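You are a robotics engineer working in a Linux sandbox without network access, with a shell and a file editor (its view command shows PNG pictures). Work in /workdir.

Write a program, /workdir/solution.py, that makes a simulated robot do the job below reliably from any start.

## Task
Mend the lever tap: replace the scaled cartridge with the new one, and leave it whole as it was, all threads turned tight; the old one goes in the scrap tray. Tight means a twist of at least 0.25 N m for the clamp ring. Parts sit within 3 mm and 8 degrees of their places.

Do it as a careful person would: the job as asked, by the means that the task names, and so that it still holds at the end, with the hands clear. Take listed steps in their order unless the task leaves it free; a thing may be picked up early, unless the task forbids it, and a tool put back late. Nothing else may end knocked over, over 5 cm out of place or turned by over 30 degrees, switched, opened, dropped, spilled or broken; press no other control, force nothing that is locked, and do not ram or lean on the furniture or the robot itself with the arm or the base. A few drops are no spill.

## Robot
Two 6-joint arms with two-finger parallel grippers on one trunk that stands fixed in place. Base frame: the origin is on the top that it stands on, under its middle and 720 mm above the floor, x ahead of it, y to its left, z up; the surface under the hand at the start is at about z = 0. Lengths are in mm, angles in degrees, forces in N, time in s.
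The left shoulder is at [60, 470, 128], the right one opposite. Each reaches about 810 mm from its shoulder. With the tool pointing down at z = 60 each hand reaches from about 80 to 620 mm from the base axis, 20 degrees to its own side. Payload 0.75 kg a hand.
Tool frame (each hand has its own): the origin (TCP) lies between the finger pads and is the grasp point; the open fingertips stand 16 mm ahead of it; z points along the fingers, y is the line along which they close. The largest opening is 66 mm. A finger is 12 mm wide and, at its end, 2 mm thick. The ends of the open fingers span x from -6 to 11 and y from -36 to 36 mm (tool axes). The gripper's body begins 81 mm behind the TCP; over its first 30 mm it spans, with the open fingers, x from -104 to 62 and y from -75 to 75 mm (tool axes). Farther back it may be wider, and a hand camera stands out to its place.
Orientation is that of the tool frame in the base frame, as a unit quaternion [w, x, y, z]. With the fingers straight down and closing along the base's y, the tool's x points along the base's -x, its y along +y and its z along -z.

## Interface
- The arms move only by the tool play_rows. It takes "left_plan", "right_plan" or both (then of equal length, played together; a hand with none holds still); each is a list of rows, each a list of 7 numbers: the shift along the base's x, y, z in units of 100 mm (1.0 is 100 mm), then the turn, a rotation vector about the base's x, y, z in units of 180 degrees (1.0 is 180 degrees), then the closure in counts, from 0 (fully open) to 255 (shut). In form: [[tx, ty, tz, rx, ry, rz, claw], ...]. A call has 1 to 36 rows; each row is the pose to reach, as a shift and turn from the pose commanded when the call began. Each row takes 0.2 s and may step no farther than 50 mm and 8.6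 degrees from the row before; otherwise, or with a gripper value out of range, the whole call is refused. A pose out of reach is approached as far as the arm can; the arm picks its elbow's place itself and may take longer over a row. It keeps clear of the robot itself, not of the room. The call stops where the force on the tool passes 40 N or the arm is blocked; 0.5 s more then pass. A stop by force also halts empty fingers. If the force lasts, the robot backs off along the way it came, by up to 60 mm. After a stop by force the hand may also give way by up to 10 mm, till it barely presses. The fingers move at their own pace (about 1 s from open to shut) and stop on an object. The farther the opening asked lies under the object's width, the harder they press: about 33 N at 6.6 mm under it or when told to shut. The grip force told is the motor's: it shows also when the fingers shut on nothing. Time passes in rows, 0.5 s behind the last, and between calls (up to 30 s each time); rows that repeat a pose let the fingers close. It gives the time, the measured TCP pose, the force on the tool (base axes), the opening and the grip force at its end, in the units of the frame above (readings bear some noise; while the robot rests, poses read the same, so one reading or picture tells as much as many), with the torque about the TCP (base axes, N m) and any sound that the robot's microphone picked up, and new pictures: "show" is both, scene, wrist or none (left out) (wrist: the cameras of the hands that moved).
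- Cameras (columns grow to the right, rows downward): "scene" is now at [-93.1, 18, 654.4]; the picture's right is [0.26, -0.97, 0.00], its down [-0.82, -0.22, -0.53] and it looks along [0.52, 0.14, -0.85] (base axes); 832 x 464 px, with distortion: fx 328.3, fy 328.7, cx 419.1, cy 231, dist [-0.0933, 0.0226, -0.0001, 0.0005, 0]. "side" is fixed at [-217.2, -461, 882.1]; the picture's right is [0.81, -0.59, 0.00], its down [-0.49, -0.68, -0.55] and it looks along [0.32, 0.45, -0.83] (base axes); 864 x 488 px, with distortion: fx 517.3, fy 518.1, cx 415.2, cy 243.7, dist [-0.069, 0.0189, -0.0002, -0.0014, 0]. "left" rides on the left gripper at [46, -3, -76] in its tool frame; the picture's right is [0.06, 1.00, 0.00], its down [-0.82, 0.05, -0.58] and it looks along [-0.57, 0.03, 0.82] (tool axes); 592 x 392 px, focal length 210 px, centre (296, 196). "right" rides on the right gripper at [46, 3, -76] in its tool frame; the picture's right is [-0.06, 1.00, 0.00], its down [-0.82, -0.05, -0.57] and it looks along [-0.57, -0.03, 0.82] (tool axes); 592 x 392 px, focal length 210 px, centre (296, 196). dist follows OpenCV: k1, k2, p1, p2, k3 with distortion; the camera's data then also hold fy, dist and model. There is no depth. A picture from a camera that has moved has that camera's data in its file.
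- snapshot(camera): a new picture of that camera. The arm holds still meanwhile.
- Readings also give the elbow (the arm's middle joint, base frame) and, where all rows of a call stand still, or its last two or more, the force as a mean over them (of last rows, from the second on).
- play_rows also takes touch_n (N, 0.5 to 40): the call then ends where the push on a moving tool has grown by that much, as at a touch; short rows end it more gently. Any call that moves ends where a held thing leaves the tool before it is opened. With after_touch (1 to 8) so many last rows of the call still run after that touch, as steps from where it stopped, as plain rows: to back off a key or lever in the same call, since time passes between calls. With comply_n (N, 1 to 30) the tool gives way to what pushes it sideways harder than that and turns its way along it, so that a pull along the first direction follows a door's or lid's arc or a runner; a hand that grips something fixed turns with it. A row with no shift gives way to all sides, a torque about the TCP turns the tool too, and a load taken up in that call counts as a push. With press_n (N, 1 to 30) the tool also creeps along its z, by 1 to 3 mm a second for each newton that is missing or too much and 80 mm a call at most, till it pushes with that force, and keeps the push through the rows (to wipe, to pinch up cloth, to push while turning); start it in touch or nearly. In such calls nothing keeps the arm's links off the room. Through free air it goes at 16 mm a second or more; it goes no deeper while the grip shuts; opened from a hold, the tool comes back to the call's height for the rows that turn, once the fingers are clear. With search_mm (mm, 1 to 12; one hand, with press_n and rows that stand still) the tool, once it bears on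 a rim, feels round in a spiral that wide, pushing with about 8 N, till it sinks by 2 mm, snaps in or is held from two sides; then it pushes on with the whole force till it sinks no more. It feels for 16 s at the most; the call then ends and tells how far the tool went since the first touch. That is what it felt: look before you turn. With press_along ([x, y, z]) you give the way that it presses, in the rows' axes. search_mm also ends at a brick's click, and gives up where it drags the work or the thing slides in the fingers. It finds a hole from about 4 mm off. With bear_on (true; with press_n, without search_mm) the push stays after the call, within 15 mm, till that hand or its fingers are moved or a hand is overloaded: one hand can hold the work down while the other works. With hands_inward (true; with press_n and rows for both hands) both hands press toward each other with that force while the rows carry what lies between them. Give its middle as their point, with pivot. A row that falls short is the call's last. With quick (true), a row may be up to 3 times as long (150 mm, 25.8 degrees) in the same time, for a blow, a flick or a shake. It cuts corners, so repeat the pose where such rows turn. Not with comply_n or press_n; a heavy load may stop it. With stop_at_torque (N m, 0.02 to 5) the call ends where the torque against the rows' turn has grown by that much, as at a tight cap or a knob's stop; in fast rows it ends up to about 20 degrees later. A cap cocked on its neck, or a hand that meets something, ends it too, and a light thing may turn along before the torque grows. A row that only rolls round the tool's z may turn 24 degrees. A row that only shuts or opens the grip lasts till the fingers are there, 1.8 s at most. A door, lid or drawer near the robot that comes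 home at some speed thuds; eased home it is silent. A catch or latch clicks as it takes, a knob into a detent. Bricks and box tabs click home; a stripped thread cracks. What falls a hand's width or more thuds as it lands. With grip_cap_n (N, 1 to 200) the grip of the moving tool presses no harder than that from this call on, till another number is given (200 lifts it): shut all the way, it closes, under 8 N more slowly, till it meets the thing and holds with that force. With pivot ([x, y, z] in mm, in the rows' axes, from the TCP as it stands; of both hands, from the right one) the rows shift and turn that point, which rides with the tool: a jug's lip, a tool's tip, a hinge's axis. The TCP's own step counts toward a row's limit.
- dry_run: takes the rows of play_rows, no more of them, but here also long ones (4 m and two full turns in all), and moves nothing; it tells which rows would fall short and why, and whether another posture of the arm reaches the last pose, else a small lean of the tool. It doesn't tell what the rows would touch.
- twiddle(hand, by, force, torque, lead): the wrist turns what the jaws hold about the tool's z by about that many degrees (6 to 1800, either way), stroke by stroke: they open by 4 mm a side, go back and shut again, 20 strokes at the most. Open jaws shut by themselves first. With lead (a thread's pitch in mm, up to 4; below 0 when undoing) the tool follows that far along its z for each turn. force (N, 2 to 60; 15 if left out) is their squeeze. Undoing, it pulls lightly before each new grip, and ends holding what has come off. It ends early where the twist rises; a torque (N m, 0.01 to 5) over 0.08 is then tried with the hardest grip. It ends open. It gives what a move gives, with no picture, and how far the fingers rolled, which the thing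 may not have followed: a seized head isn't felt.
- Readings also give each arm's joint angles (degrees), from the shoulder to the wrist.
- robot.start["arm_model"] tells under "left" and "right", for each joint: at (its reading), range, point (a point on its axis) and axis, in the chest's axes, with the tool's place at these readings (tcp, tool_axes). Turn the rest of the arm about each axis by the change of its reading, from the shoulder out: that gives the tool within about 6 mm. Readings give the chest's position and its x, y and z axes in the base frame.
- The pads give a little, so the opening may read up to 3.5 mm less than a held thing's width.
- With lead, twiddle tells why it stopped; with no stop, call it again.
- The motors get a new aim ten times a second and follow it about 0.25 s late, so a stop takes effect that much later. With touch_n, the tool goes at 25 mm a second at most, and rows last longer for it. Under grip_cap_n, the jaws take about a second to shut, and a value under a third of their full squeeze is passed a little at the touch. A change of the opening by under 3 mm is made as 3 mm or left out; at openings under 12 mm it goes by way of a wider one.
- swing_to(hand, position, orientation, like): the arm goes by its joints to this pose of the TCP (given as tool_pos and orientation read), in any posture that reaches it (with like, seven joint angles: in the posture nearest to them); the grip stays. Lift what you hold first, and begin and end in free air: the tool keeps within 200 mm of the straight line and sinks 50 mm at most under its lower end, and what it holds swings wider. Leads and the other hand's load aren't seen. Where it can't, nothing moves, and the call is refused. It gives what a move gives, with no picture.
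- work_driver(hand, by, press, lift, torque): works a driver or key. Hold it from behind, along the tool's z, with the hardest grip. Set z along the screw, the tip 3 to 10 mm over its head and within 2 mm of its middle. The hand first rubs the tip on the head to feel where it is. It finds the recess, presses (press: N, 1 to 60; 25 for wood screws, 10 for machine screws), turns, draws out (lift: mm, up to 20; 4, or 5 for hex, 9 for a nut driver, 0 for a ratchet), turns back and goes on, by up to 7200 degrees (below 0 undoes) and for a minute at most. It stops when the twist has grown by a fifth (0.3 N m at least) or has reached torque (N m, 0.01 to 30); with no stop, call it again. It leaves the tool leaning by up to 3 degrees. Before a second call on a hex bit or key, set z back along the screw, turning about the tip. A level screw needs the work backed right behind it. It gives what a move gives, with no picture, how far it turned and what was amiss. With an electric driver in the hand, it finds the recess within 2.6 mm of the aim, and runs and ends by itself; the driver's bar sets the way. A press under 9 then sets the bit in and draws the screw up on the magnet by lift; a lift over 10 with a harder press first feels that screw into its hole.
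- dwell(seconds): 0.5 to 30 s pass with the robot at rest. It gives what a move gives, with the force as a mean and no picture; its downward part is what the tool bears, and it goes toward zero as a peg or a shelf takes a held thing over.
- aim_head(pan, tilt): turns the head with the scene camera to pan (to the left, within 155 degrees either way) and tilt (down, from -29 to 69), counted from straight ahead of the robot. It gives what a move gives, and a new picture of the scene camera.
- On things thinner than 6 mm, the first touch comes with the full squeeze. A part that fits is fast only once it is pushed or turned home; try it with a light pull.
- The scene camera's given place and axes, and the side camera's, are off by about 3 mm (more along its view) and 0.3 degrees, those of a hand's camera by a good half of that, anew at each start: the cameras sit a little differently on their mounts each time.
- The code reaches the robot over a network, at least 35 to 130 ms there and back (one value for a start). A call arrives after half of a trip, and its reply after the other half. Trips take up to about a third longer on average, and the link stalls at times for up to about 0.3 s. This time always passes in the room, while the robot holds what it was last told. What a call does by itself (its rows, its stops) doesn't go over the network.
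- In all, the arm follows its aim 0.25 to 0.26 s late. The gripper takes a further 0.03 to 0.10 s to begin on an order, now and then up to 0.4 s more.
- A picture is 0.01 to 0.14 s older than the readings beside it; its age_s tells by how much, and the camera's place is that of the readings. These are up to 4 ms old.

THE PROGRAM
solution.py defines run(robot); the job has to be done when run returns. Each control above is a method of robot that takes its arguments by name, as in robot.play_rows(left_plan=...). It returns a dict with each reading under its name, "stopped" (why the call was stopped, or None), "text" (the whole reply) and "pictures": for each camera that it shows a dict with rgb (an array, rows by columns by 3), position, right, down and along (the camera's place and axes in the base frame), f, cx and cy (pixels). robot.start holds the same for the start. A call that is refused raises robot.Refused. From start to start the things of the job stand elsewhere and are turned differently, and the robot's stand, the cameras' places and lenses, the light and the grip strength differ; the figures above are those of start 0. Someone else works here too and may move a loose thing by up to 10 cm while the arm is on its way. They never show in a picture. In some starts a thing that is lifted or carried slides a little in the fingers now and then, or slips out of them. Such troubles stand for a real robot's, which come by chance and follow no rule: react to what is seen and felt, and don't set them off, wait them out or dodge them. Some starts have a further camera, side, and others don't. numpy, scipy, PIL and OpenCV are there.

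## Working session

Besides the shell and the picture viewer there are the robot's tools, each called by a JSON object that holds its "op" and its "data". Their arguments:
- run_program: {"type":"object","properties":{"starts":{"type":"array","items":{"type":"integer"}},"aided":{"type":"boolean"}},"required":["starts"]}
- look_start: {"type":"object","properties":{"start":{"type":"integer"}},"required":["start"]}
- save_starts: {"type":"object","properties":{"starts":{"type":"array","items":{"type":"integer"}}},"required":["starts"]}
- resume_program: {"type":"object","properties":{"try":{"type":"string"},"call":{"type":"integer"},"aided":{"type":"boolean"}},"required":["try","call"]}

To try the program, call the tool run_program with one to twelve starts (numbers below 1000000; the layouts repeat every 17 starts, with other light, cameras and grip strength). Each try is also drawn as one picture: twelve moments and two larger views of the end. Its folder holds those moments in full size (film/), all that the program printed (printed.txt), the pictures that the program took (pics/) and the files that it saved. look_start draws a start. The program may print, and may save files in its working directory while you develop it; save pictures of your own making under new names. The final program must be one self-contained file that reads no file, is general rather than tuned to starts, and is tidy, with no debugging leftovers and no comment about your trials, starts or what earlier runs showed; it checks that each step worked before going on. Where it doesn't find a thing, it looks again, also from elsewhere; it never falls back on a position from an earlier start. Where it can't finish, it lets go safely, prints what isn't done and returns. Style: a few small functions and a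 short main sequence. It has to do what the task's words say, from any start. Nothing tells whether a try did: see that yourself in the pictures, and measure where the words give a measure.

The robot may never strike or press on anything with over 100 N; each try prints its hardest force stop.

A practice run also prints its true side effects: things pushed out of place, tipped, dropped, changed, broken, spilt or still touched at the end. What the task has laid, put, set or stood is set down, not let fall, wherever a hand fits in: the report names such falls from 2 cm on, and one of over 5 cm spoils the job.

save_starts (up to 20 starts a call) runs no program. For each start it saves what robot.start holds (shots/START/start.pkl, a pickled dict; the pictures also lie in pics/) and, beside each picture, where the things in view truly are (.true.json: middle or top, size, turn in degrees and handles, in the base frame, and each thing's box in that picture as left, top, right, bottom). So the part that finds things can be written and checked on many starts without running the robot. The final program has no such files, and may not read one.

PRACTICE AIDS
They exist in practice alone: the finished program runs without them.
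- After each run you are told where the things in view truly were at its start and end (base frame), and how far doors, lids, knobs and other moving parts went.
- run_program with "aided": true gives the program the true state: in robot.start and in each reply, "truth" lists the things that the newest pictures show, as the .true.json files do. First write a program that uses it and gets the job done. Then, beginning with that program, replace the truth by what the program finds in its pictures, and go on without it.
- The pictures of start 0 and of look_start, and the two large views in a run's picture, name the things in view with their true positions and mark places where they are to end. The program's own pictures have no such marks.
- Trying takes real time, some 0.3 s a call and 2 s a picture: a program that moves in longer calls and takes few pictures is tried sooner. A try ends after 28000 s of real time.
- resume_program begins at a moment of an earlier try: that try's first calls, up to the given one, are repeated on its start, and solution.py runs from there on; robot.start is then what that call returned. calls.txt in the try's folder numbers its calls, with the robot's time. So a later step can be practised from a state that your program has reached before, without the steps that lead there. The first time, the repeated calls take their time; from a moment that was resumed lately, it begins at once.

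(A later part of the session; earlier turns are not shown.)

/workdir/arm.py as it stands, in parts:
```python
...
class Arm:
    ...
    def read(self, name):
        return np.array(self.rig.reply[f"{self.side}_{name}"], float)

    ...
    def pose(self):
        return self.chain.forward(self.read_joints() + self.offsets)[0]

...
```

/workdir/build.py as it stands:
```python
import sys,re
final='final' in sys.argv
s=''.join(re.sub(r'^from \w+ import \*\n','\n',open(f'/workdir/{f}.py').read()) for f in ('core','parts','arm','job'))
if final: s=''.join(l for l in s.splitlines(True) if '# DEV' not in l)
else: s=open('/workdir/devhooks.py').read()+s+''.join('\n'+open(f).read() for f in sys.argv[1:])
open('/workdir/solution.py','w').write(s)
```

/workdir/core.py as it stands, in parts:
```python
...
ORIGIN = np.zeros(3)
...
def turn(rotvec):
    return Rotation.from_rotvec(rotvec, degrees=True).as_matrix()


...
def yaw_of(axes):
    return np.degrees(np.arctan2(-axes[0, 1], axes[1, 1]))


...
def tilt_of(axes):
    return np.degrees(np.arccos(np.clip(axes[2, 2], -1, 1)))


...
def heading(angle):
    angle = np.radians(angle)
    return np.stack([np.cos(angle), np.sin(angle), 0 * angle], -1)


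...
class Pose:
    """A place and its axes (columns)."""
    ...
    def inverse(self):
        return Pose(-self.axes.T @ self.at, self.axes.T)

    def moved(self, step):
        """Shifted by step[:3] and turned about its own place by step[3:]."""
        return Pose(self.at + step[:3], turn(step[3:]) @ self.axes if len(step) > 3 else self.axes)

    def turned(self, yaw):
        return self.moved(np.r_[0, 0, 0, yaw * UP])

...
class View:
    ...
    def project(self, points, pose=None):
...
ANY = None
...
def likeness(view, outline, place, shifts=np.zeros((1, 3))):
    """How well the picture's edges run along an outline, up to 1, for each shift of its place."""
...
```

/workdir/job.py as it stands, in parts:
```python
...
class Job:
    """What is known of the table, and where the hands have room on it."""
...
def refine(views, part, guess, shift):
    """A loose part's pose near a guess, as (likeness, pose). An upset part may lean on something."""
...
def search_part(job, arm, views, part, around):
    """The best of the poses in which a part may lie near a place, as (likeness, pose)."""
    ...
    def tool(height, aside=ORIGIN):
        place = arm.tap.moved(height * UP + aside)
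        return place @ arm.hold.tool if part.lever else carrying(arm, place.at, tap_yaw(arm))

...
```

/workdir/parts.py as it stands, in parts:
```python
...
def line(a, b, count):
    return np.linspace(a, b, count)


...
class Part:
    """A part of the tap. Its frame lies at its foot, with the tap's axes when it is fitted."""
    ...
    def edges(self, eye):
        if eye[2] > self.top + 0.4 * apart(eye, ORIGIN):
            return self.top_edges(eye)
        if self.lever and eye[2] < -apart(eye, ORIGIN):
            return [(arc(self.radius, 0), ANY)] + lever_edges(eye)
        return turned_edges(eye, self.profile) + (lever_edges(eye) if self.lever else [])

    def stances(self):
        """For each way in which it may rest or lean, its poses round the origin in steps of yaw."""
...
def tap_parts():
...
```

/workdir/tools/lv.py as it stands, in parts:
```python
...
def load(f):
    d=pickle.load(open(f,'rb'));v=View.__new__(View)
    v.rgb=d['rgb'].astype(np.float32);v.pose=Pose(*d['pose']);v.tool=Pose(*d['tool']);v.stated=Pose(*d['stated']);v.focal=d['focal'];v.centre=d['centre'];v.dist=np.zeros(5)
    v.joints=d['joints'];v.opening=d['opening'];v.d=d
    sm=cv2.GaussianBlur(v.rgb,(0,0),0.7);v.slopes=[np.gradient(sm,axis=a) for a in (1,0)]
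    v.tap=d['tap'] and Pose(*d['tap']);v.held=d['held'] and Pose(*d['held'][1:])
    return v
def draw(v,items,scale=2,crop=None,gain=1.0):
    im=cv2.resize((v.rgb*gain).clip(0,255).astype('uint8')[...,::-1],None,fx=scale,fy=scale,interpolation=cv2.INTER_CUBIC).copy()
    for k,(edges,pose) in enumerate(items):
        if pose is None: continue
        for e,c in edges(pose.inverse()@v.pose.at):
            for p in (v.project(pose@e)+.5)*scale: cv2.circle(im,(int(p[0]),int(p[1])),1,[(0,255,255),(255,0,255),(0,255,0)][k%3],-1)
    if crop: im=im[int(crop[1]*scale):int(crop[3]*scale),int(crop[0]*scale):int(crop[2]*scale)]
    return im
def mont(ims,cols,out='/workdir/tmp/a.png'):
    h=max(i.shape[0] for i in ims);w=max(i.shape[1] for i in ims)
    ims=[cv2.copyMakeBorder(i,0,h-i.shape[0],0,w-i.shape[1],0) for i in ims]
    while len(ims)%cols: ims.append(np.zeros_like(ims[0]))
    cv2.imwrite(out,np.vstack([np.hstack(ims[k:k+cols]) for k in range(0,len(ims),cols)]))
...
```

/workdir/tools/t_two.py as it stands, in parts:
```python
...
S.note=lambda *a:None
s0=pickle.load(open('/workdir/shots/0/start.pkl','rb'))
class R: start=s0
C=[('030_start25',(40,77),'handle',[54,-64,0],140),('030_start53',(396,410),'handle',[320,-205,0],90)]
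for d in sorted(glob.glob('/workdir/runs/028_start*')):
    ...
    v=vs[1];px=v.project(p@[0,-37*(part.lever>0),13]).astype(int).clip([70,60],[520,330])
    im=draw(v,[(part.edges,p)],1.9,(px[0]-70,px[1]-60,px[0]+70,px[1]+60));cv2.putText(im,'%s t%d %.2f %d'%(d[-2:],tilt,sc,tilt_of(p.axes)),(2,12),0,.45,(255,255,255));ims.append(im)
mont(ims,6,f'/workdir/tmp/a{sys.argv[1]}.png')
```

```bash
cd /workdir && for s in 3; do echo "--- $s"; grep -v -E "cal |survey|tray|leaflet|inspect|pull" runs/031_start$s/log.txt | cut -c1-150; done
```

```text
--- 3
#0 == exp
#19 grasp handle 41.30 [0.4 0.6 -1.3 0.0 -0.2 -0.1]
#20   >> [172.2 -15.6 168.3] heard: pop
#21 parking handle [300.0 -246.0 18.0] 90.00 -0.00 1 18.67
#26 DROP handle [300.0 -246.0 18.0]
#28 newcomers [208.0 -260.0 0.0] [284.0 4.0 0.0]
#34 sight handle 0.84 [213.8 -235.8 27.3] -29.86 177.99
#34    truth [196.0, -269.0, 13.0] tilt 177 seen
#35 grasp plan handle -159.84 -41.54 hold 129.97 140.00 40.50 False -46.91 room 11.07
#38 close handle 0.66 [1.4 0.3 -1.5 -0.0 0.0 -0.6]
#42 grasp handle 41.10 [0.3 0.5 -0.3 -0.1 -0.1 0.1]
#45 parking handle [30.5 -239.9 14.6] 180.00 40.00 17 16.33
#48 down handle [0.7 1.4 1.8 -0.0 -0.3 -0.2]
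#49 rolled [3.2 1.5 8.8 0.1 -1.1 -0.0] [1.9 -4.9 15.0] 39.4
#58 sight handle 0.68 [35.4 -239.6 -0.7] 40.42 0.00
#58    truth [62.0, -270.0, 16.0] tilt 0 seen
#59 grasp plan handle 130.42 0.00 hold 90.00 -0.00 40.50 False 18.79 room 46.87
#62 close handle 0.03 [-0.9 1.4 -0.2 0.0 0.0 -4.8]
#64 newcomers [166.0 -278.0 0.0] [284.0 4.0 0.0] [74.0 -560.0 0.0]
#70 sight handle 0.64 [131.5 -253.9 1.0] 46.68 0.00
#70    truth [160.0, -281.0, 16.0] tilt 0 seen
#71 grasp plan handle 106.68 -20.00 hold 60.00 -20.00 40.50 False 2.50 room 23.17
#73 close handle 0.59 [0.0 -0.5 -1.1 -0.0 -0.0 -0.8]
#77 grasp handle 41.10 [0.2 0.5 -1.3 -0.1 0.1 -0.5]
#80 parking handle [110.0 -239.7 20.3] 90.00 -20.00 1 17.89
#82 down handle [-1.0 1.4 -1.3 0.2 0.3 0.4]
#85 sight handle 0.60 [108.3 -239.3 0.0] 30.78 0.00
#85    truth [129.0, -272.0, 16.0] tilt 0 seen
#87 grasp plan handle 90.78 -20.00 hold 60.00 -20.00 40.50 False 2.98 room 22.95
#90 sight handle 0.57 [108.5 -239.9 1.6] 30.69 0.00
#90    truth [129.0, -272.0, 16.0] tilt 0 seen
#91 grasp plan handle 90.69 -20.00 hold 60.00 -20.00 40.50 False 2.98 room 23.67
#94 close handle 0.70 [-0.0 -0.1 -1.2 0.0 -0.0 0.9]
#97 grasp handle 41.10 [-0.8 -0.5 0.2 -0.1 -0.2 -0.1]
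#100 parking handle [110.0 -239.7 20.3] 90.00 -20.00 1 17.89
#102 down handle [0.0 1.4 0.0 0.1 0.2 0.1]
#105 sight handle 0.60 [109.5 -238.6 0.5] 30.01 0.00
#105    truth [130.0, -272.0, 16.0] tilt 0 seen
#107 grasp plan handle 90.01 -20.00 hold 60.00 -20.00 40.50 False 3.00 room 23.14
#110 sight handle 0.60 [109.6 -238.9 1.3] 30.26 0.00
#110    truth [130.0, -272.0, 16.0] tilt 0 seen
#111 grasp plan handle 90.26 -20.00 hold 60.00 -20.00 40.50 False 2.99 room 23.11
#114 close handle 0.63 [0.0 -0.1 -0.5 0.0 -0.0 -0.3]
#122 grasp handle 41.00 [-0.3 1.7 2.0 0.5 -0.2 -0.0]
#125 parking handle [110.0 -239.7 20.3] 90.00 -20.00 1 17.89
#127 down handle [2.3 1.4 2.5 -0.4 -0.0 -0.7]
#136 sight handle 0.72 [111.3 -238.7 0.0] 29.95 0.00
#136    truth [132.0, -273.0, 16.0] tilt 0 seen
#137 grasp plan handle 89.95 -20.00 hold 60.00 -20.00 40.50 False 3.00 room 23.40
#139 close handle 0.64 [0.3 -0.7 0.1 0.0 -0.0 -0.4]
#144 grasp handle 41.00 [-0.4 -0.2 -0.4 0.0 -0.0 0.1]
#147 parking handle [110.0 -239.7 20.3] 90.00 -20.00 1 17.89
#149 down handle [-0.8 1.8 -0.3 0.1 0.0 0.4]
#152 sight handle 0.64 [108.7 -238.6 0.1] 29.63 0.00
#152    truth [129.0, -272.0, 16.0] tilt 0 seen
#152 TROUBLE there is no way to take the handle straight
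#156 grasp plan handle 89.63 -20.00 hold 60.00 -20.00 40.50 False 2.99 room 23.48
#159 sight handle 0.55 [109.0 -239.3 1.8] 29.31 0.00
#159    truth [129.0, -272.0, 16.0] tilt 0 seen
#160 grasp plan handle 89.31 -20.00 hold 60.00 -20.00 40.50 False 2.98 room 24.51
#162 close handle 0.64 [-0.4 -0.2 -1.3 0.0 -0.0 0.8]
#167 grasp handle 41.00 [1.4 -0.5 -0.6 0.2 0.1 0.2]
#170 parking handle [110.0 -239.7 20.3] 90.00 -20.00 1 17.89
#172 down handle [0.1 1.4 -0.3 0.1 -0.1 0.2]
#175 sight handle 0.62 [109.7 -237.4 0.4] 28.53 0.00
#175    truth [129.0, -271.0, 16.0] tilt 0 seen
#177 grasp plan handle 88.53 -20.00 hold 60.00 -20.00 40.50 False 2.96 room 23.57
#180 sight handle 0.53 [110.3 -237.6 1.0] 29.11 0.00
#180    truth [129.0, -271.0, 16.0] tilt 0 seen
#181 grasp plan handle 89.11 -20.00 hold 60.00 -20.00 40.50 False 2.97 room 23.17
#184 close handle 0.65 [-0.9 0.3 -0.9 0.0 -0.0 -0.5]
#187 grasp handle 41.10 [-1.4 -0.1 -0.8 0.1 0.3 0.5]
#190 parking handle [110.0 -239.7 20.3] 90.00 -20.00 1 17.89
#192 down handle [1.0 2.1 -0.9 0.2 0.1 0.2]
#195 sight handle 0.69 [110.4 -237.7 0.3] 31.85 0.00
#195    truth [131.0, -270.0, 16.0] tilt 0 seen
#197 grasp plan handle 91.85 -20.00 hold 60.00 -20.00 40.50 False 2.94 room 20.24
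#200 sight handle 0.54 [110.2 -237.6 0.4] 32.22 0.00
#200    truth [131.0, -270.0, 16.0] tilt 0 seen
#201 grasp plan handle 92.22 -20.00 hold 60.00 -20.00 40.50 False 2.67 room 19.74
#204 close handle 0.63 [0.1 -0.0 -0.1 0.0 -0.0 -0.8]
#208 grasp handle 41.00 [-0.3 0.3 -1.1 0.1 -0.3 -0.2]
#211 parking handle [110.0 -239.7 20.3] 90.00 -20.00 1 17.89
#213 down handle [0.9 2.3 -0.9 0.1 -0.2 0.5]
#216 sight handle 0.65 [110.5 -237.8 0.4] 30.84 0.00
#216    truth [131.0, -271.0, 16.0] tilt 0 seen
#218 grasp plan handle 90.84 -20.00 hold 60.00 -20.00 40.50 False 2.97 room 21.41
#221 sight handle 0.54 [110.9 -238.0 1.4] 30.11 0.00
#221    truth [131.0, -271.0, 16.0] tilt 0 seen
#222 grasp plan handle 90.11 -20.00 hold 60.00 -20.00 40.50 False 3.00 room 22.48
#225 close handle 0.67 [-0.3 0.2 -1.0 0.0 -0.0 0.5]
#228 grasp handle 41.10 [-0.8 0.8 -0.8 -0.4 0.0 0.1]
#231 parking handle [110.0 -239.7 20.3] 90.00 -20.00 1 17.89
#233 down handle [0.3 -0.2 -0.5 -0.2 0.3 0.0]
#236 sight handle 0.65 [110.0 -240.9 0.3] 30.36 0.00
#236    truth [130.0, -274.0, 16.0] tilt 0 seen
#238 grasp plan handle 90.36 -20.00 hold 60.00 -20.00 40.50 False 2.99 room 25.02
#241 sight handle 0.59 [110.1 -241.4 1.5] 30.68 0.00
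#241    truth [130.0, -274.0, 16.0] tilt 0 seen
#242 grasp plan handle 90.68 -20.00 hold 60.00 -20.00 40.50 False 2.98 room 25.22
#245 close handle 0.61 [-0.2 0.5 -1.4 0.0 -0.0 0.3]
#248 grasp handle 41.00 [0.9 -0.4 0.6 -0.0 -0.3 -0.3]
#251 parking handle [110.0 -239.7 20.3] 90.00 -20.00 1 17.89
#253 down handle [-0.0 1.6 0.2 0.3 0.0 -0.1]
#256 sight handle 0.60 [109.9 -239.1 1.3] 28.87 0.00
#256    truth [129.0, -272.0, 16.0] tilt 0 seen
#256 TROUBLE there is no way to take the handle straight
#260 grasp plan handle 88.87 -20.00 hold 60.00 -20.00 40.50 False 2.97 room 24.88
#263 sight handle 0.51 [109.3 -238.2 -0.1] 29.80 0.00
#263    truth [129.0, -272.0, 16.0] tilt 0 seen
#264 grasp plan handle 89.80 -20.00 hold 60.00 -20.00 40.50 False 2.99 room 22.89
#266 close handle 0.60 [0.5 -0.5 0.3 0.0 -0.0 -0.5]
#270 grasp handle 41.00 [0.0 -0.7 0.1 -0.2 0.0 -0.5]
#273 parking handle [110.0 -239.7 20.3] 90.00 -20.00 1 17.89
#275 down handle [1.4 1.8 0.2 -0.0 0.1 0.2]
#278 sight handle 0.71 [110.8 -237.2 0.0] 29.91 0.00
#278    truth [131.0, -270.0, 16.0] tilt 0 seen
#280 grasp plan handle 89.91 -20.00 hold 60.00 -20.00 40.50 False 3.00 room 21.92
#283 sight handle 0.57 [111.2 -237.6 1.5] 29.98 0.00
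#283    truth [131.0, -270.0, 16.0] tilt 0 seen
#284 grasp plan handle 89.98 -20.00 hold 60.00 -20.00 40.50 False 3.00 room 22.19
#287 close handle 0.66 [-0.5 0.4 -1.2 0.0 -0.0 -0.1]
#291 grasp handle 41.10 [-0.6 1.1 2.7 0.4 0.1 0.1]
#294 parking handle [110.0 -239.7 20.3] 90.00 -20.00 1 17.89
#297 down handle [0.9 3.5 2.4 -0.1 0.3 -0.1]
#300 sight handle 0.67 [110.4 -236.8 -0.1] 30.63 0.00
#300    truth [131.0, -270.0, 16.0] tilt 0 seen
#302 grasp plan handle 90.63 -20.00 hold 60.00 -20.00 40.50 False 2.98 room 20.67
#305 sight handle 0.55 [110.1 -237.1 1.1] 32.25 0.00
#305    truth [131.0, -270.0, 16.0] tilt 0 seen
#306 grasp plan handle 92.25 -20.00 hold 60.00 -20.00 40.50 False 2.14 room 19.21
#308 close handle 0.61 [-0.0 0.2 -0.7 0.0 0.0 -1.0]
#315 grasp handle 41.10 [-2.0 0.8 -1.6 -0.1 0.3 0.2]
#318 parking handle [110.0 -239.7 20.3] 90.00 -20.00 1 17.89
#321 down handle [0.9 -0.0 -1.4 -0.3 0.1 0.2]
#324 sight handle 0.68 [110.8 -241.0 0.7] 30.84 0.00
#324    truth [131.0, -274.0, 16.0] tilt 0 seen
#326 grasp plan handle 90.84 -20.00 hold 60.00 -20.00 40.50 False 2.97 room 24.67
#329 sight handle 0.55 [110.5 -241.2 1.5] 30.89 0.00
#329    truth [131.0, -274.0, 16.0] tilt 0 seen
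#330 grasp plan handle 90.89 -20.00 hold 60.00 -20.00 40.50 False 2.97 room 24.78
#333 close handle 0.64 [0.2 0.3 -0.9 0.0 -0.0 -0.0]
#340 grasp handle 41.10 [-0.2 0.9 -0.7 0.2 0.6 -0.0]
#343 parking handle [110.0 -239.7 20.3] 90.00 -20.00 1 17.89
#345 down handle [0.6 1.9 -0.4 0.1 -0.1 -0.3]
#354 sight handle 0.71 [109.7 -238.0 -0.5] 30.83 0.00
#354    truth [131.0, -272.0, 16.0] tilt 0 seen
#355 grasp plan handle 90.83 -20.00 hold 60.00 -20.00 40.50 False 2.97 room 21.56
#358 close handle 0.63 [0.6 -1.5 1.2 0.0 0.0 -0.6]
#366 grasp handle 41.00 [0.4 -0.8 -1.8 -0.4 0.0 0.1]
#369 parking handle [110.0 -239.7 20.3] 90.00 -20.00 1 17.89
#371 down handle [0.1 0.9 -1.0 -0.2 0.0 -0.0]
#374 sight handle 0.64 [109.5 -238.4 0.5] 29.87 0.00
#374    truth [129.0, -271.0, 16.0] tilt 0 seen
#374 TROUBLE there is no way to take the handle straight
#378 grasp plan handle 89.87 -20.00 hold 60.00 -20.00 40.50 False 3.00 room 23.03
#382 sight handle 0.57 [109.5 -238.6 1.1] 29.64 0.00
#382    truth [129.0, -271.0, 16.0] tilt 0 seen
#383 grasp plan handle 89.64 -20.00 hold 60.00 -20.00 40.50 False 2.99 room 23.53
#387 close handle 0.61 [-0.1 0.3 -0.8 0.0 0.0 0.3]
#393 grasp handle 41.10 [-1.0 -0.4 0.9 0.2 0.2 0.1]
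#396 parking handle [110.0 -239.7 20.3] 90.00 -20.00 1 17.89
#398 down handle [1.4 1.9 1.2 0.1 -0.2 0.2]
#401 sight handle 0.67 [110.6 -237.7 0.3] 30.35 0.00
#401    truth [131.0, -270.0, 16.0] tilt 0 seen
#403 grasp plan handle 90.35 -20.00 hold 60.00 -20.00 40.50 False 2.99 room 21.87
#406 sight handle 0.58 [111.0 -238.0 1.7] 30.63 0.00
#406    truth [131.0, -270.0, 16.0] tilt 0 seen
#407 grasp plan handle 90.63 -20.00 hold 60.00 -20.00 40.50 False 2.98 room 21.86
#410 close handle 0.66 [-0.4 0.4 -1.5 0.0 -0.0 1.2]
#413 grasp handle 41.00 [-0.8 0.4 0.2 0.4 0.3 -0.2]
#416 parking handle [110.0 -239.7 20.3] 90.00 -20.00 1 17.89
#418 down handle [-0.6 1.3 0.1 0.4 0.1 -0.1]
#421 sight handle 0.62 [109.0 -239.2 0.2] 30.37 0.00
#421    truth [129.0, -272.0, 16.0] tilt 0 seen
#423 grasp plan handle 90.37 -20.00 hold 60.00 -20.00 40.50 False 2.99 room 23.27
#426 sight handle 0.56 [109.5 -239.4 1.2] 30.13 0.00
#426    truth [129.0, -272.0, 16.0] tilt 0 seen
#427 grasp plan handle 90.13 -20.00 hold 60.00 -20.00 40.50 False 3.00 room 23.82
#430 close handle 0.64 [-0.4 0.5 -0.9 0.0 0.0 0.3]
#433 grasp handle 41.00 [-0.8 -0.3 -1.7 -0.7 0.2 0.4]
#436 parking handle [110.0 -239.7 20.3] 90.00 -20.00 1 17.89
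#438 down handle [1.3 2.4 -1.3 -0.1 0.2 0.2]
#441 sight handle 0.59 [111.1 -236.9 0.7] 29.16 0.00
#441    truth [131.0, -270.0, 16.0] tilt 0 seen
#443 grasp plan handle 89.16 -20.00 hold 60.00 -20.00 40.50 False 2.97 room 22.41
#446 sight handle 0.59 [111.2 -237.1 1.4] 29.29 0.00
#446    truth [131.0, -270.0, 16.0] tilt 0 seen
#447 grasp plan handle 89.29 -20.00 hold 60.00 -20.00 40.50 False 2.98 room 22.47
#451 close handle 0.66 [-0.2 0.3 -1.0 0.0 -0.0 0.4]
#460 grasp handle 41.10 [-0.2 0.7 -0.5 -0.2 0.2 0.2]
#463 parking handle [110.0 -239.7 20.3] 90.00 -20.00 1 17.89
#465 down handle [0.5 1.7 -0.3 0.1 0.1 -0.1]
#474 sight handle 0.70 [110.0 -238.1 0.8] 30.58 0.00
#474    truth [130.0, -272.0, 16.0] tilt 0 seen
#475 grasp plan handle 90.58 -20.00 hold 60.00 -20.00 40.50 False 2.98 room 21.96
#477 close handle 0.66 [-0.4 -0.7 -0.3 0.0 -0.0 -0.6]
#483 grasp handle 41.10 [-1.4 0.9 1.9 0.6 0.4 -0.1]
#486 parking handle [110.0 -239.7 20.3] 90.00 -20.00 1 17.89
#488 down handle [1.2 1.8 1.7 -0.3 -0.1 -0.0]
#490 TROUBLE there is no way to take the handle straight
#493 RESULT handle there is no way to take the handle straight
#501 grasp dome cover 47.80 [0.5 -0.5 -0.8 -0.4 -0.2 -0.1]
#502   >> [172.2 -16.1 171.9] heard: pop
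#503 parking dome cover [300.0 -246.0 18.5] 90.00 -0.00 1 18.72
#507   >> [300.8 -246.5 116.5] heard: thud
#508 DROP dome cover [300.0 -246.0 18.5]
#510 newcomers [300.0 -286.0 0.0] [282.0 4.0 0.0] [172.0 -304.0 0.0] [74.0 -560.0 0.0] [144.0 -240.0 0.0]
#516 sight dome cover 0.66 [295.0 -284.3 18.7] -0.60 180.00
#517 grasp plan dome cover 89.40 -50.00 hold -90.00 130.00 47.50 False -27.02 room 46.18
#520 close dome cover 0.65 [0.1 -2.9 -0.6 -0.0 0.0 -0.5]
#526 grasp dome cover 47.80 [0.4 0.8 -1.1 -0.0 -0.1 -0.2]
#529 parking dome cover [20.5 -240.0 14.6] 180.00 40.00 16 18.74
#532 down dome cover [0.1 -0.6 3.0 -0.2 -0.2 0.1]
#533 rolled [13.3 0.8 15.7 0.2 -2.4 -0.6] [12.1 -10.6 33.0] 47.6
#541 sight dome cover 0.60 [34.0 -248.4 25.4] -0.96 90.00
#541    truth [46.0, -250.0, 25.0] tilt 90 seen
#542 grasp plan dome cover 179.04 -30.00 hold -180.00 60.00 47.50 False -8.67 room 25.76
#545 close dome cover 0.83 [2.1 -0.2 -0.1 -0.0 -0.0 0.2]
#547 grasp dome cover 47.40 [-1.3 0.3 0.6 0.1 0.2 -0.2]
#550 parking dome cover [30.5 -240.0 14.6] 180.00 40.00 4 18.85
#553 down dome cover [0.8 -1.1 -0.6 -0.2 -0.6 -0.2]
#554 rolled [2.9 -1.1 3.9 0.0 -0.6 0.2] [2.3 -4.1 10.2] 47.4
#564 sight dome cover 0.76 [47.0 -241.0 0.3] -0.42 0.00
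#564    truth [49.0, -243.0, 10.0] tilt 0 seen
#565 grasp plan dome cover 159.58 -0.00 hold 160.00 0.00 47.50 False 17.91 room 24.43
#568 close dome cover 0.77 [0.4 -0.5 0.9 -0.0 0.0 -0.0]
#568 RESULT dome cover None
#569 grasp plan new cartridge 50.00 0.00 hold 50.00 0.00 22.50 False 18.21 room 19.41
#572 sight new cartridge 0.87 [255.1 -116.2 -0.1] -0.02 0.00
#572    truth [256.0, -117.0, 37.0] tilt 0 seen
#573 grasp plan new cartridge 39.98 -0.00 hold 40.00 0.00 22.50 False 16.48 room 17.98
#576 close new cartridge 0.86 [0.0 -0.3 0.4 0.0 -0.0 -0.0]
#580 grasp new cartridge 22.60 [-0.7 -0.2 -1.0 0.1 0.1 0.1]
#582 parking new cartridge [300.0 -226.0 55.0] 90.00 0.00 1 19.06
#586   >> [299.2 -224.9 138.9] heard: thud
#587 DROP new cartridge [300.0 -226.0 55.0]
#589 newcomers [304.0 -234.0 0.0] [282.0 4.0 0.0] [172.0 -306.0 0.0] [288.0 -48.0 0.0] [144.0 -240.0 0.0]
#595 sight new cartridge 0.74 [296.2 -212.6 16.3] -90.16 90.00
#595    truth [297.0, -250.0, 18.0] tilt 90 seen
#596 grasp plan new cartridge 89.84 -50.00 hold 180.00 40.00 22.50 False -0.00 room 41.36
#598 close new cartridge 0.83 [0.5 -0.7 -1.0 0.0 -0.0 -0.3]
#602 grasp new cartridge 22.60 [-0.4 0.5 0.4 0.3 0.3 -0.0]
#604 parking new cartridge [299.5 -280.0 49.1] 0.00 40.00 1 18.27
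#607 down new cartridge [0.4 -0.4 -1.7 0.1 -0.1 -0.0]
#616 sight new cartridge 0.83 [290.3 -279.6 -0.8] -2.65 0.00
#616    truth [291.0, -280.0, 37.0] tilt 0 seen
#617 grasp plan new cartridge 87.35 -0.00 hold 90.00 0.00 22.50 False 19.92 room 52.00
#619 close new cartridge 0.85 [0.1 -0.2 0.7 0.0 -0.0 -0.0]
#619 RESULT new cartridge None
```

```bash
cd /workdir && sed -n '/^5[5-9] /p;/^6[0-9] /p;/^7[0-2] /p' runs/031_start1/trace.txt | cut -c1-200; sed -n 55,75p runs/031_start1/calls.txt | cut -c1-200; grep -n "grasp plan" runs/031_start1/log.txt | head -8
```

```text
57 r [-1.6 -218.6 129.9] [0.1 -0.0] 90.80 F [-1.5 -0.1 3.8] Tz -0.09 o 65.9 0.0 
59 r [-39.9 -252.8 130.0] [0.1 -0.2] 89.36 F [0.2 0.9 3.1] Tz 0.01 o 65.9 0.0 
63 r [-38.6 -254.9 194.1] [-0.1 0.0] 89.84 F [0.7 -0.1 -4.9] Tz -0.04 o 65.9 0.1 
66 r [-0.0 -216.2 131.4] [0.0 0.1] 90.16 F [-1.6 0.4 3.7] Tz 0.04 o 65.9 0.0 
67 r [2.0 -218.7 130.4] [0.0 0.1] 89.83 F [-2.1 6.1 -0.6] Tz -0.04 o 65.9 0.0 
69 r [-39.0 -253.6 129.7] [0.2 -0.1] 89.76 F [0.9 1.4 5.0] Tz 0.06 o 65.9 0.1 
55 116.2 s dry_run
56 116.3 s dry_run
57 119.9 s play_rows
58 120.0 s snapshot
59 123.3 s play_rows
60 123.4 s snapshot
61 138.4 s dry_run
62 138.6 s snapshot
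63 141.3 s play_rows
64 141.4 s dry_run
65 141.5 s dry_run
66 144.6 s play_rows
67 145.6 s play_rows
68 145.7 s snapshot
69 149.0 s play_rows
70 149.3 s snapshot
71 164.2 s dry_run
72 164.5 s snapshot
73 167.2 s play_rows
74 167.4 s dry_run
75 167.5 s dry_run
16:#39 grasp plan handle 87.04 2.01 hold -90.00 180.00 15 True -45.39 room 22.74
23:#61 grasp plan handle 110.70 41.89 hold -109.98 -140.00 40.50 False -35.83 room 17.15
27:#71 grasp plan handle 110.85 41.89 hold -109.98 -140.00 40.50 False -36.90 room 16.08
31:#81 grasp plan handle 111.09 31.89 hold -109.98 -150.00 40.50 False -37.11 room 18.88
39:#104 grasp plan handle -162.58 0.00 hold 90.00 -0.00 40.50 False 16.78 room 54.10
53:#133 grasp plan dome cover -36.16 -50.00 hold 40.00 130.00 47.50 False -30.79 room 20.18
63:#163 grasp plan dome cover 140.71 -50.00 hold -140.00 130.00 47.50 False -30.98 room 17.54
71:#186 grasp plan dome cover -0.44 -10.00 hold 180.00 80.00 47.50 False -14.71 room 24.27
```

```bash
cd /workdir && sed -n 84,92p runs/031_start3/calls.txt | cut -c1-400; ls runs/031_start3 | head -20
```

```text
84 205.1 s play_rows
85 205.2 s snapshot
86 206.6 s play_rows
87 206.8 s dry_run
88 206.9 s dry_run
89 208.5 s play_rows
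90 208.6 s snapshot
91 212.1 s dry_run
92 213.7 s play_rows
calls.txt
film
film.png
log.txt
moves.pkl
pics
printed.txt
solution.py
trace.txt
v005.pkl
v007.pkl
v009.pkl
v011.pkl
v014.pkl
v032.pkl
v034.pkl
v038.pkl
v056.pkl
v058.pkl
v062.pkl
```

```bash
cd /workdir && python3 build.py && cd tools && python3 q.py
```

```text
030_start53 0.30 0.44 63.448679616892235
    21:0.44 19:-0.09 20:0.46 8:0.86 8:-0.21 18:0.67 18:0.72 18:0.79 18:-0.63
    18:0.43 19:0.04 37:0.51 19:0.86 8:0.88 8:0.03 18:0.85 18:0.86 18:0.84 18:-0.65
028_start4 0.52 0.43 89.99960487255676
    18:0.48 19:0.25 37:0.56 19:0.30 8:0.47 8:0.75 18:0.33 18:0.66 18:0.61 18:0.68
    18:0.46 19:-0.15 37:0.63 19:0.76 8:0.43 8:0.76 18:0.32 18:0.37 18:0.79 18:-0.77
028_start6 0.55 0.50 91.11679678962379
    10:0.91 9:0.81 10:0.55 9:0.29 15:0.37 14:0.40 19:0.74 8:0.27 8:0.35 18:0.65 18:0.79 18:0.83 18:0.55
    9:0.89 9:0.79 10:0.62 9:0.60 37:0.36 19:0.26 8:0.26 8:0.35 18:0.73 18:0.21 18:0.57 18:0.84
```

View /workdir/tmp/a.png

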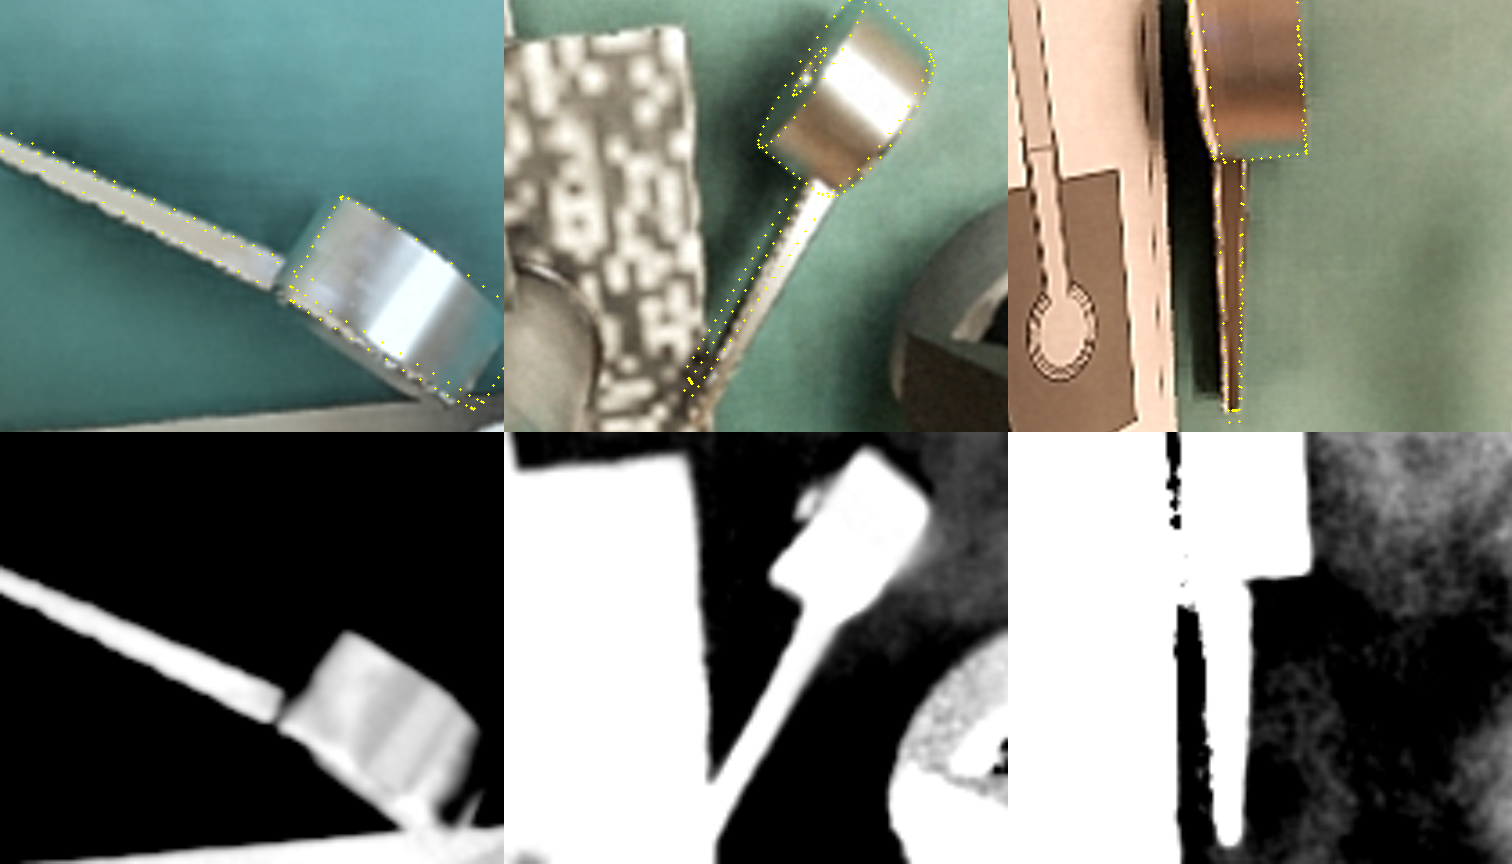

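```bash
cd /workdir && grep -h "handle" runs/030_start53/printed.txt | head -3; python3 - <<'E'
import sys,pickle,glob,re
for d in sorted(glob.glob('/workdir/runs/028_start*')):
    L=re.findall(r'#(\d+) LOOK (.*)',open(d+'/log.txt').read())
    ns=[int(n) for n,m in L if m=='handle']
    if ns:
        t=[q for q in pickle.load(open(d+'/v%03d.pkl'%ns[0],'rb'))['truth'] or [] if q['name'].endswith('handle')]
        print(d[-8:],ns,t and {k:t[0][k] for k in t[0] if k not in('box','name')})
E
cat > tools/q.py <<'E'
from lv import *
part=tap_parts()[0];part.upset=True;ims=[]
d='030_start53'
for n in (396,410):
    v=load(f'/workdir/runs/{d}/v%03d.pkl'%n)
    px=v.project(np.array([356,-229,15.])).astype(int).clip([90,80],[500,310])
    ims.append(draw(v,[],4,(px[0]-90,px[1]-80,px[0]+90,px[1]+80)));print(v.pose.at,yaw_of(v.tool.axes))
mont(ims,2)
E
cd tools && python3 q.py
```

```text
Stopped: the handle is not to be found within reach. Not done: press the handle on.
8_start0 [28, 31] {'centre': [4.0, -94.0, 36.0], 'size': [116.0, 42.0, 32.0], 'yaw': 91.0, 'tilt': 149, 'foot_top_z': [-8.0, 81.0]}
_start19 [30, 33] {'centre': [-14.0, -95.0, 13.0], 'size': [116.0, 42.0, 32.0], 'yaw': 117.0, 'tilt': 177, 'foot_top_z': [-6.0, 32.0]}
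_start24 [35, 38] {'centre': [63.0, -46.0, 13.0], 'size': [116.0, 42.0, 32.0], 'yaw': 78.0, 'tilt': 177, 'foot_top_z': [-6.0, 32.0]}
_start25 [32, 35] {'centre': [-271.0, -298.0, -704.0], 'size': [116.0, 42.0, 32.0], 'yaw': 35.0, 'tilt': 0, 'foot_top_z': [-720.0, -688.0]}
_start26 [31, 34] {'centre': [-82.0, -188.0, 16.0], 'size': [116.0, 42.0, 32.0], 'yaw': -109.0, 'tilt': 0, 'foot_top_z': [0.0, 32.0]}
_start28 [33, 36] {'centre': [45.0, -169.0, 13.0], 'size': [116.0, 42.0, 32.0], 'yaw': -134.0, 'tilt': 177, 'foot_top_z': [-6.0, 32.0]}
8_start3 [28, 31] {'centre': [55.0, -36.0, 13.0], 'size': [116.0, 42.0, 32.0], 'yaw': 77.0, 'tilt': 177, 'foot_top_z': [-6.0, 32.0]}
_start30 [32, 35] {'centre': [-42.0, -139.0, 16.0], 'size': [116.0, 42.0, 32.0], 'yaw': -108.0, 'tilt': 0, 'foot_top_z': [0.0, 32.0]}
_start31 [30, 33] {'centre': [36.0, -204.0, 16.0], 'size': [116.0, 42.0, 32.0], 'yaw': -87.0, 'tilt': 0, 'foot_top_z': [0.0, 32.0]}
8_start4 [31, 34] {'centre': [93.0, -49.0, 25.0], 'size': [116.0, 42.0, 32.0], 'yaw': 51.0, 'tilt': 90, 'foot_top_z': [-2.0, 53.0]}
8_start6 [35, 38] {'centre': [284.0, -211.0, 16.0], 'size': [116.0, 42.0, 32.0], 'yaw': 92.0, 'tilt': 90, 'foot_top_z': [-13.0, 44.0]}
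[ 217.6 -284.2  206. ] 90.06270915269636
[ 226.  -249.6  205.1] 90.29993532725481
```

View /workdir/tmp/a.png

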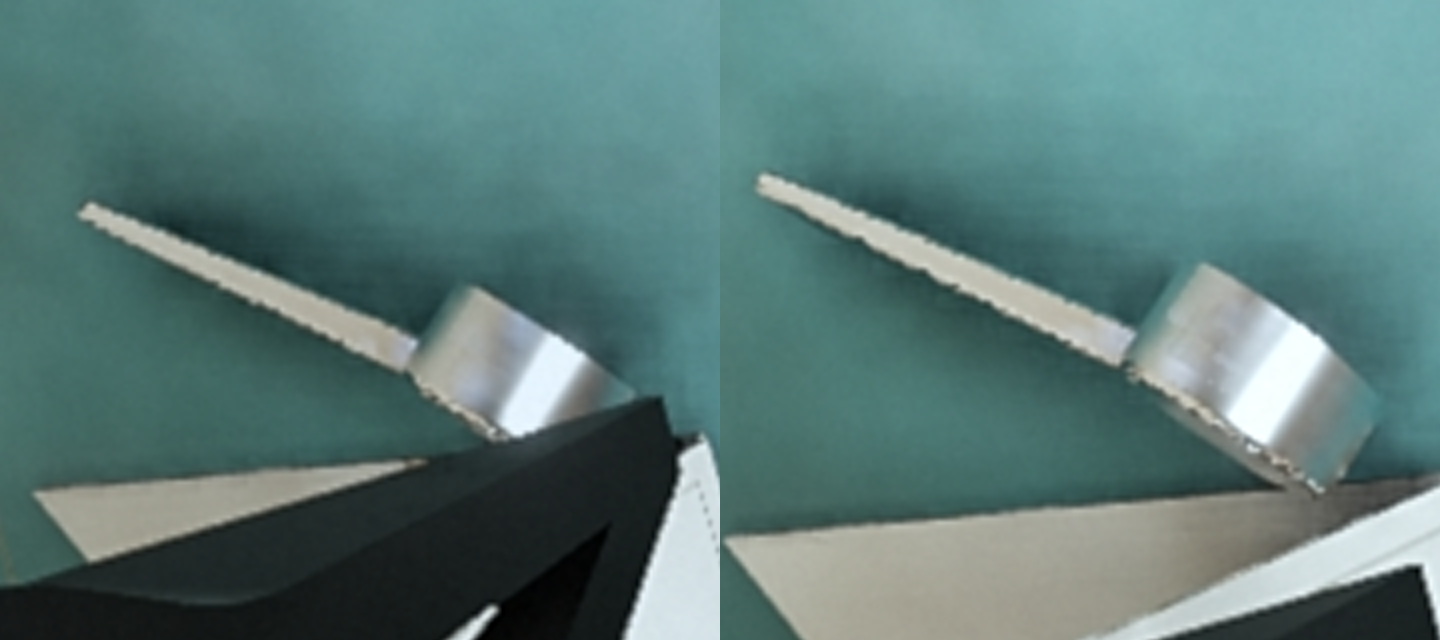

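```bash
cd /workdir && cat > tools/q.py <<'E'
from lv import *
from scipy.optimize import least_squares
np.set_printoptions(precision=1,suppress=True)
part=tap_parts()[0];part.upset=True;ims=[]
d='030_start53'
vs=[load(f'/workdir/runs/{d}/v%03d.pkl'%n) for n in (396,410)]
def tri(pxs):
    f=lambda p:np.concatenate([v.project(p)-q for v,q in zip(vs,pxs)])
    r=least_squares(f,[350,-230,10.]);return r.x,r.fun
off=[v.project(np.array([356,-229,15.])).astype(int).clip([90,80],[500,310])-[90,80] for v in vs]
def P(a,b): return [np.array(a)/4-.5+off[0],(np.array(b)-[720,0])/4-.5+off[1]]
for nm,a,b in (('tip',(85,208),(760,182)),('root',(412,356),(1130,350)),('rimcorner',(473,286),(1203,263))):
    print(nm,*tri(P(a,b)))
def onz(v,px,z):
    r=v.pose.axes@np.r_[(px-v.centre)/v.focal,1];return v.pose.at+r*(z-v.pose.at[2])/r[2]
for z in (10,15,20,28):
    print(z,[onz(vs[1],P(b,b)[1],z) for b in ((760,182),(1130,350))])
E
cd tools && python3 q.py; grep -o "tap handle middle[^;]*" /workdir/runs/030_start53/*.txt | tail -2
```

```text
tip [ 408.1 -255.6   11.4] [-0.5  0.2  0.4 -0.2]
root [ 339.1 -225.4   29.4] [-0.5  0.1  0.5 -0.1]
rimcorner [ 321.1 -238.7   26.7] [ 0.1 -0.  -0.1  0. ]
10 [array([ 409.9, -255.6,   10. ]), array([ 352. , -222.7,   10. ])]
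15 [array([ 405.2, -255.4,   15. ]), array([ 348.8, -223.4,   15. ])]
20 [array([ 400.4, -255.3,   20. ]), array([ 345.5, -224.1,   20. ])]
28 [array([ 392.9, -255. ,   28. ]), array([ 340.4, -225.2,   28. ])]
```

```bash
cd /workdir && cat > tools/q.py <<'E'
from lv import *
from scipy.optimize import least_squares
np.set_printoptions(precision=1,suppress=True)
part=tap_parts()[0];part.upset=True;ims=[]
d='030_start53'
vs=[load(f'/workdir/runs/{d}/v%03d.pkl'%n) for n in (396,410)]
st=list(part.stances())
for k in (2,8):
    best=[]
    for y in range(0,360,1):
        p=Pose(ORIGIN).turned(y)@st[k][0]
        s=np.sign(p.axes[2,0])*7.6
        a,b=p@[s,-19,20],p@[s,-94,28]
        sh=(np.array([339.1,-225.4,0])+[405.2,-255.4,0]-a-b)/2*[1,1,0]
        best.append((np.linalg.norm((b+sh-[405.2,-255.4,0])[:2]),p.moved(sh)))
    e,p=min(best,key=lambda t:t[0]);print(k,e,p.at,p.axes[:,2])
    if p.axes[1,2]<0: continue
    for q in (p,refine(vs,part,p,2)[1]):
      for v in vs:
        o=part.edges(q.inverse()@v.pose.at)
        print('   ',' '.join('%d:%.2f'%(len(e[0]),likeness(v,[e],q)[0]) for e in o),'| %.2f'%likeness(v,o,q)[0],tilt_of(q.axes))
        px=v.project(np.array([356,-229,15.])).astype(int).clip([90,80],[500,310])
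        ims.append(draw(v,[(part.edges,q)],4,(px[0]-90,px[1]-50,px[0]+90,px[1]+60)))
mont(ims,2)
E
cd tools && python3 q.py
```

```text
2 1.0633737067116604 [ 325.3 -200.    21. ] [-0.3 -1.   0. ]
8 1.0872982872455415 [ 310.9 -231.6   21. ] [0.5 0.9 0. ]
    16:0.52 19:0.39 37:-0.08 19:0.26 8:-0.07 8:-0.13 18:0.11 18:0.54 18:0.91 18:-0.06 | 0.24 89.99999999999999
    17:0.30 19:0.48 37:-0.04 19:0.28 8:0.08 8:0.29 18:0.10 18:0.54 18:0.91 18:0.01 | 0.27 89.99999999999999
    18:0.35 19:0.25 37:0.19 19:0.87 8:0.36 8:0.14 18:0.90 18:0.85 18:0.78 18:0.95 | 0.56 65.76841971229337
    19:0.33 19:-0.00 20:0.35 8:0.13 8:0.58 18:0.83 18:0.74 18:0.81 18:0.30 | 0.46 65.76841971229337
```

View /workdir/tmp/a.png

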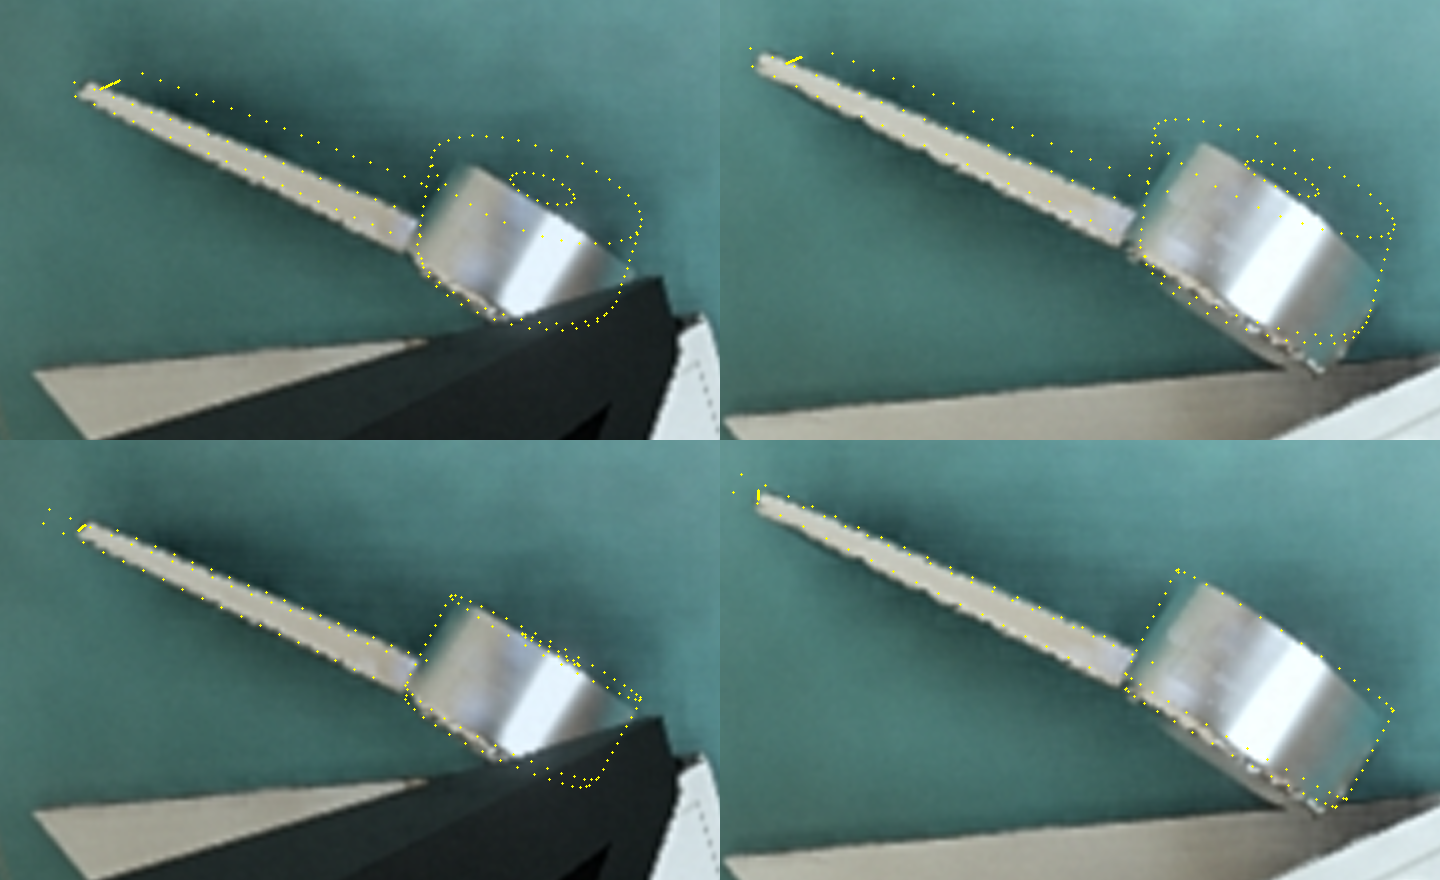

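```bash
cd /workdir && cat > tools/t_h.py <<'E'
from lv import *
import time,solution as S,re,glob
S.note=lambda *a:None
s0=pickle.load(open('/workdir/shots/0/start.pkl','rb'))
class R: start=s0
C=[('030_start25',(40,77),[54,-64,0],140),('030_start53',(396,410),[320,-215,0],60),('028_start4',(31,34),[65,-80,0],90),('028_start6',(35,38),[284,-245,0],90),('028_start0',(28,31),[4,-125,0],149),('028_start3',(28,31),None,177),('028_start24',(35,38),None,177),('028_start30',(32,35),None,0),('031_start3',(32,34),[213,-235,0],177)]
var=sys.argv[1]
def lever_edges(eye):
    t=1.5 if 'z' in var else 0
    ends = [([x, -94, tip+t], [x, -26, root]) for x in (7.6, -7.6) for tip, root in ((29.5, 23.8), (26.3, 17.3))
            if (eye[2] > 24) == (root > 20) or np.sign(x) * eye[0] > 0.6 * np.linalg.norm(eye)]
    return [(line(a, b, 18), ANY) for a, b in ends]
if 'n' in var: S.lever_edges=lever_edges
def stances(self):
    for roll in range(-150, 181, 30):
        axes = turn([0, roll, 0])
        if abs(roll) > 45:
            hub, tip = map(min, np.split(self.hull @ axes[2], [-4]))
            axes = turn([np.degrees((tip - hub) / self.lever), 0, 0]) @ axes
        at = np.r_[axes[:2, 2] * self.top / 2, (self.hull @ axes[2]).min()]
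        yield [Pose(ORIGIN).turned(yaw) @ Pose(-at, axes) for yaw in range(0, 360, 3 if '3' in var else 6)]
S.Part.stances=stances
ims=[]
for d,ns,at,tilt in C:
    vs=[load(f'/workdir/runs/{d}/v%03d.pkl'%n) for n in ns]
    job=Job(R);arm=job.right;arm.tap=vs[0].tap;part=job.handle;part.upset=True;t0=time.time()
    if 'p' in var: part.profile=[(0,26.5),(20.6,23),(20.6,0),(6.4,0),(0,6)]
    if at is None:
        t=[q for q in vs[0].d['truth'] if q['name'].endswith('handle')][0];at=np.array(t['centre'])*[1,1,0]-37*heading(np.array(float(t['yaw'])))
    sc,p=search_part(job,arm,vs,part,np.array(at,float))
    print(var,d,tilt,'| %.2f'%sc,'%.0f'%tilt_of(p.axes),(p@[0,-37,15]).round(),'%.0fs'%(time.time()-t0),flush=True)
    v=vs[1];px=v.project(p@[0,-37,13]).astype(int).clip([70,60],[520,330])
    im=draw(v,[(part.edges,p)],2.4,(px[0]-70,px[1]-60,px[0]+70,px[1]+60));cv2.putText(im,'%s t%d %.2f %d'%(d[-2:],tilt,sc,tilt_of(p.axes)),(2,12),0,.45,(255,255,255));ims.append(im)
mont(ims,5,f'/workdir/tmp/a_{var}.png')
E
cd tools && (OMP_NUM_THREADS=1 python3 t_h.py 3n > /workdir/tmp/o1.txt 2>&1 & OMP_NUM_THREADS=1 python3 t_h.py 3nzp > /workdir/tmp/o2.txt 2>&1; wait); cat /workdir/tmp/o1.txt /workdir/tmp/o2.txt
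```

```text
3n 030_start25 140 | 0.72 140 [ 61. -96.  19.] 30s
3n 030_start53 60 | 0.54 61 [ 350. -232.   16.] 30s
3n 028_start4 90 | 0.51 90 [ 93. -49.  15.] 33s
3n 028_start6 90 | 0.51 90 [ 287. -210.   17.] 37s
3n 028_start0 149 | 0.76 150 [  6. -97.  34.] 40s
3n 028_start3 177 | 0.87 178 [ 54. -39.  14.] 42s
3n 028_start24 177 | 0.81 178 [ 70. -46.  13.] 46s
3n 028_start30 0 | 0.68 0 [ -38. -143.   18.] 41s
3n 031_start3 177 | 0.84 178 [ 195. -268.   12.] 40s
3nzp 030_start25 140 | 0.72 140 [ 61. -96.  19.] 36s
3nzp 030_start53 60 | 0.63 61 [ 351. -232.   14.] 31s
3nzp 028_start4 90 | 0.57 90 [ 93. -49.  16.] 40s
3nzp 028_start6 90 | 0.57 90 [ 287. -210.   17.] 36s
3nzp 028_start0 149 | 0.75 154 [  6. -96.  26.] 40s
3nzp 028_start3 177 | 0.87 178 [ 54. -39.  14.] 38s
3nzp 028_start24 177 | 0.82 178 [ 70. -46.  13.] 40s
3nzp 028_start30 0 | 0.68 0 [ -38. -143.   18.] 36s
3nzp 031_start3 177 | 0.84 178 [ 195. -268.   12.] 40s
```

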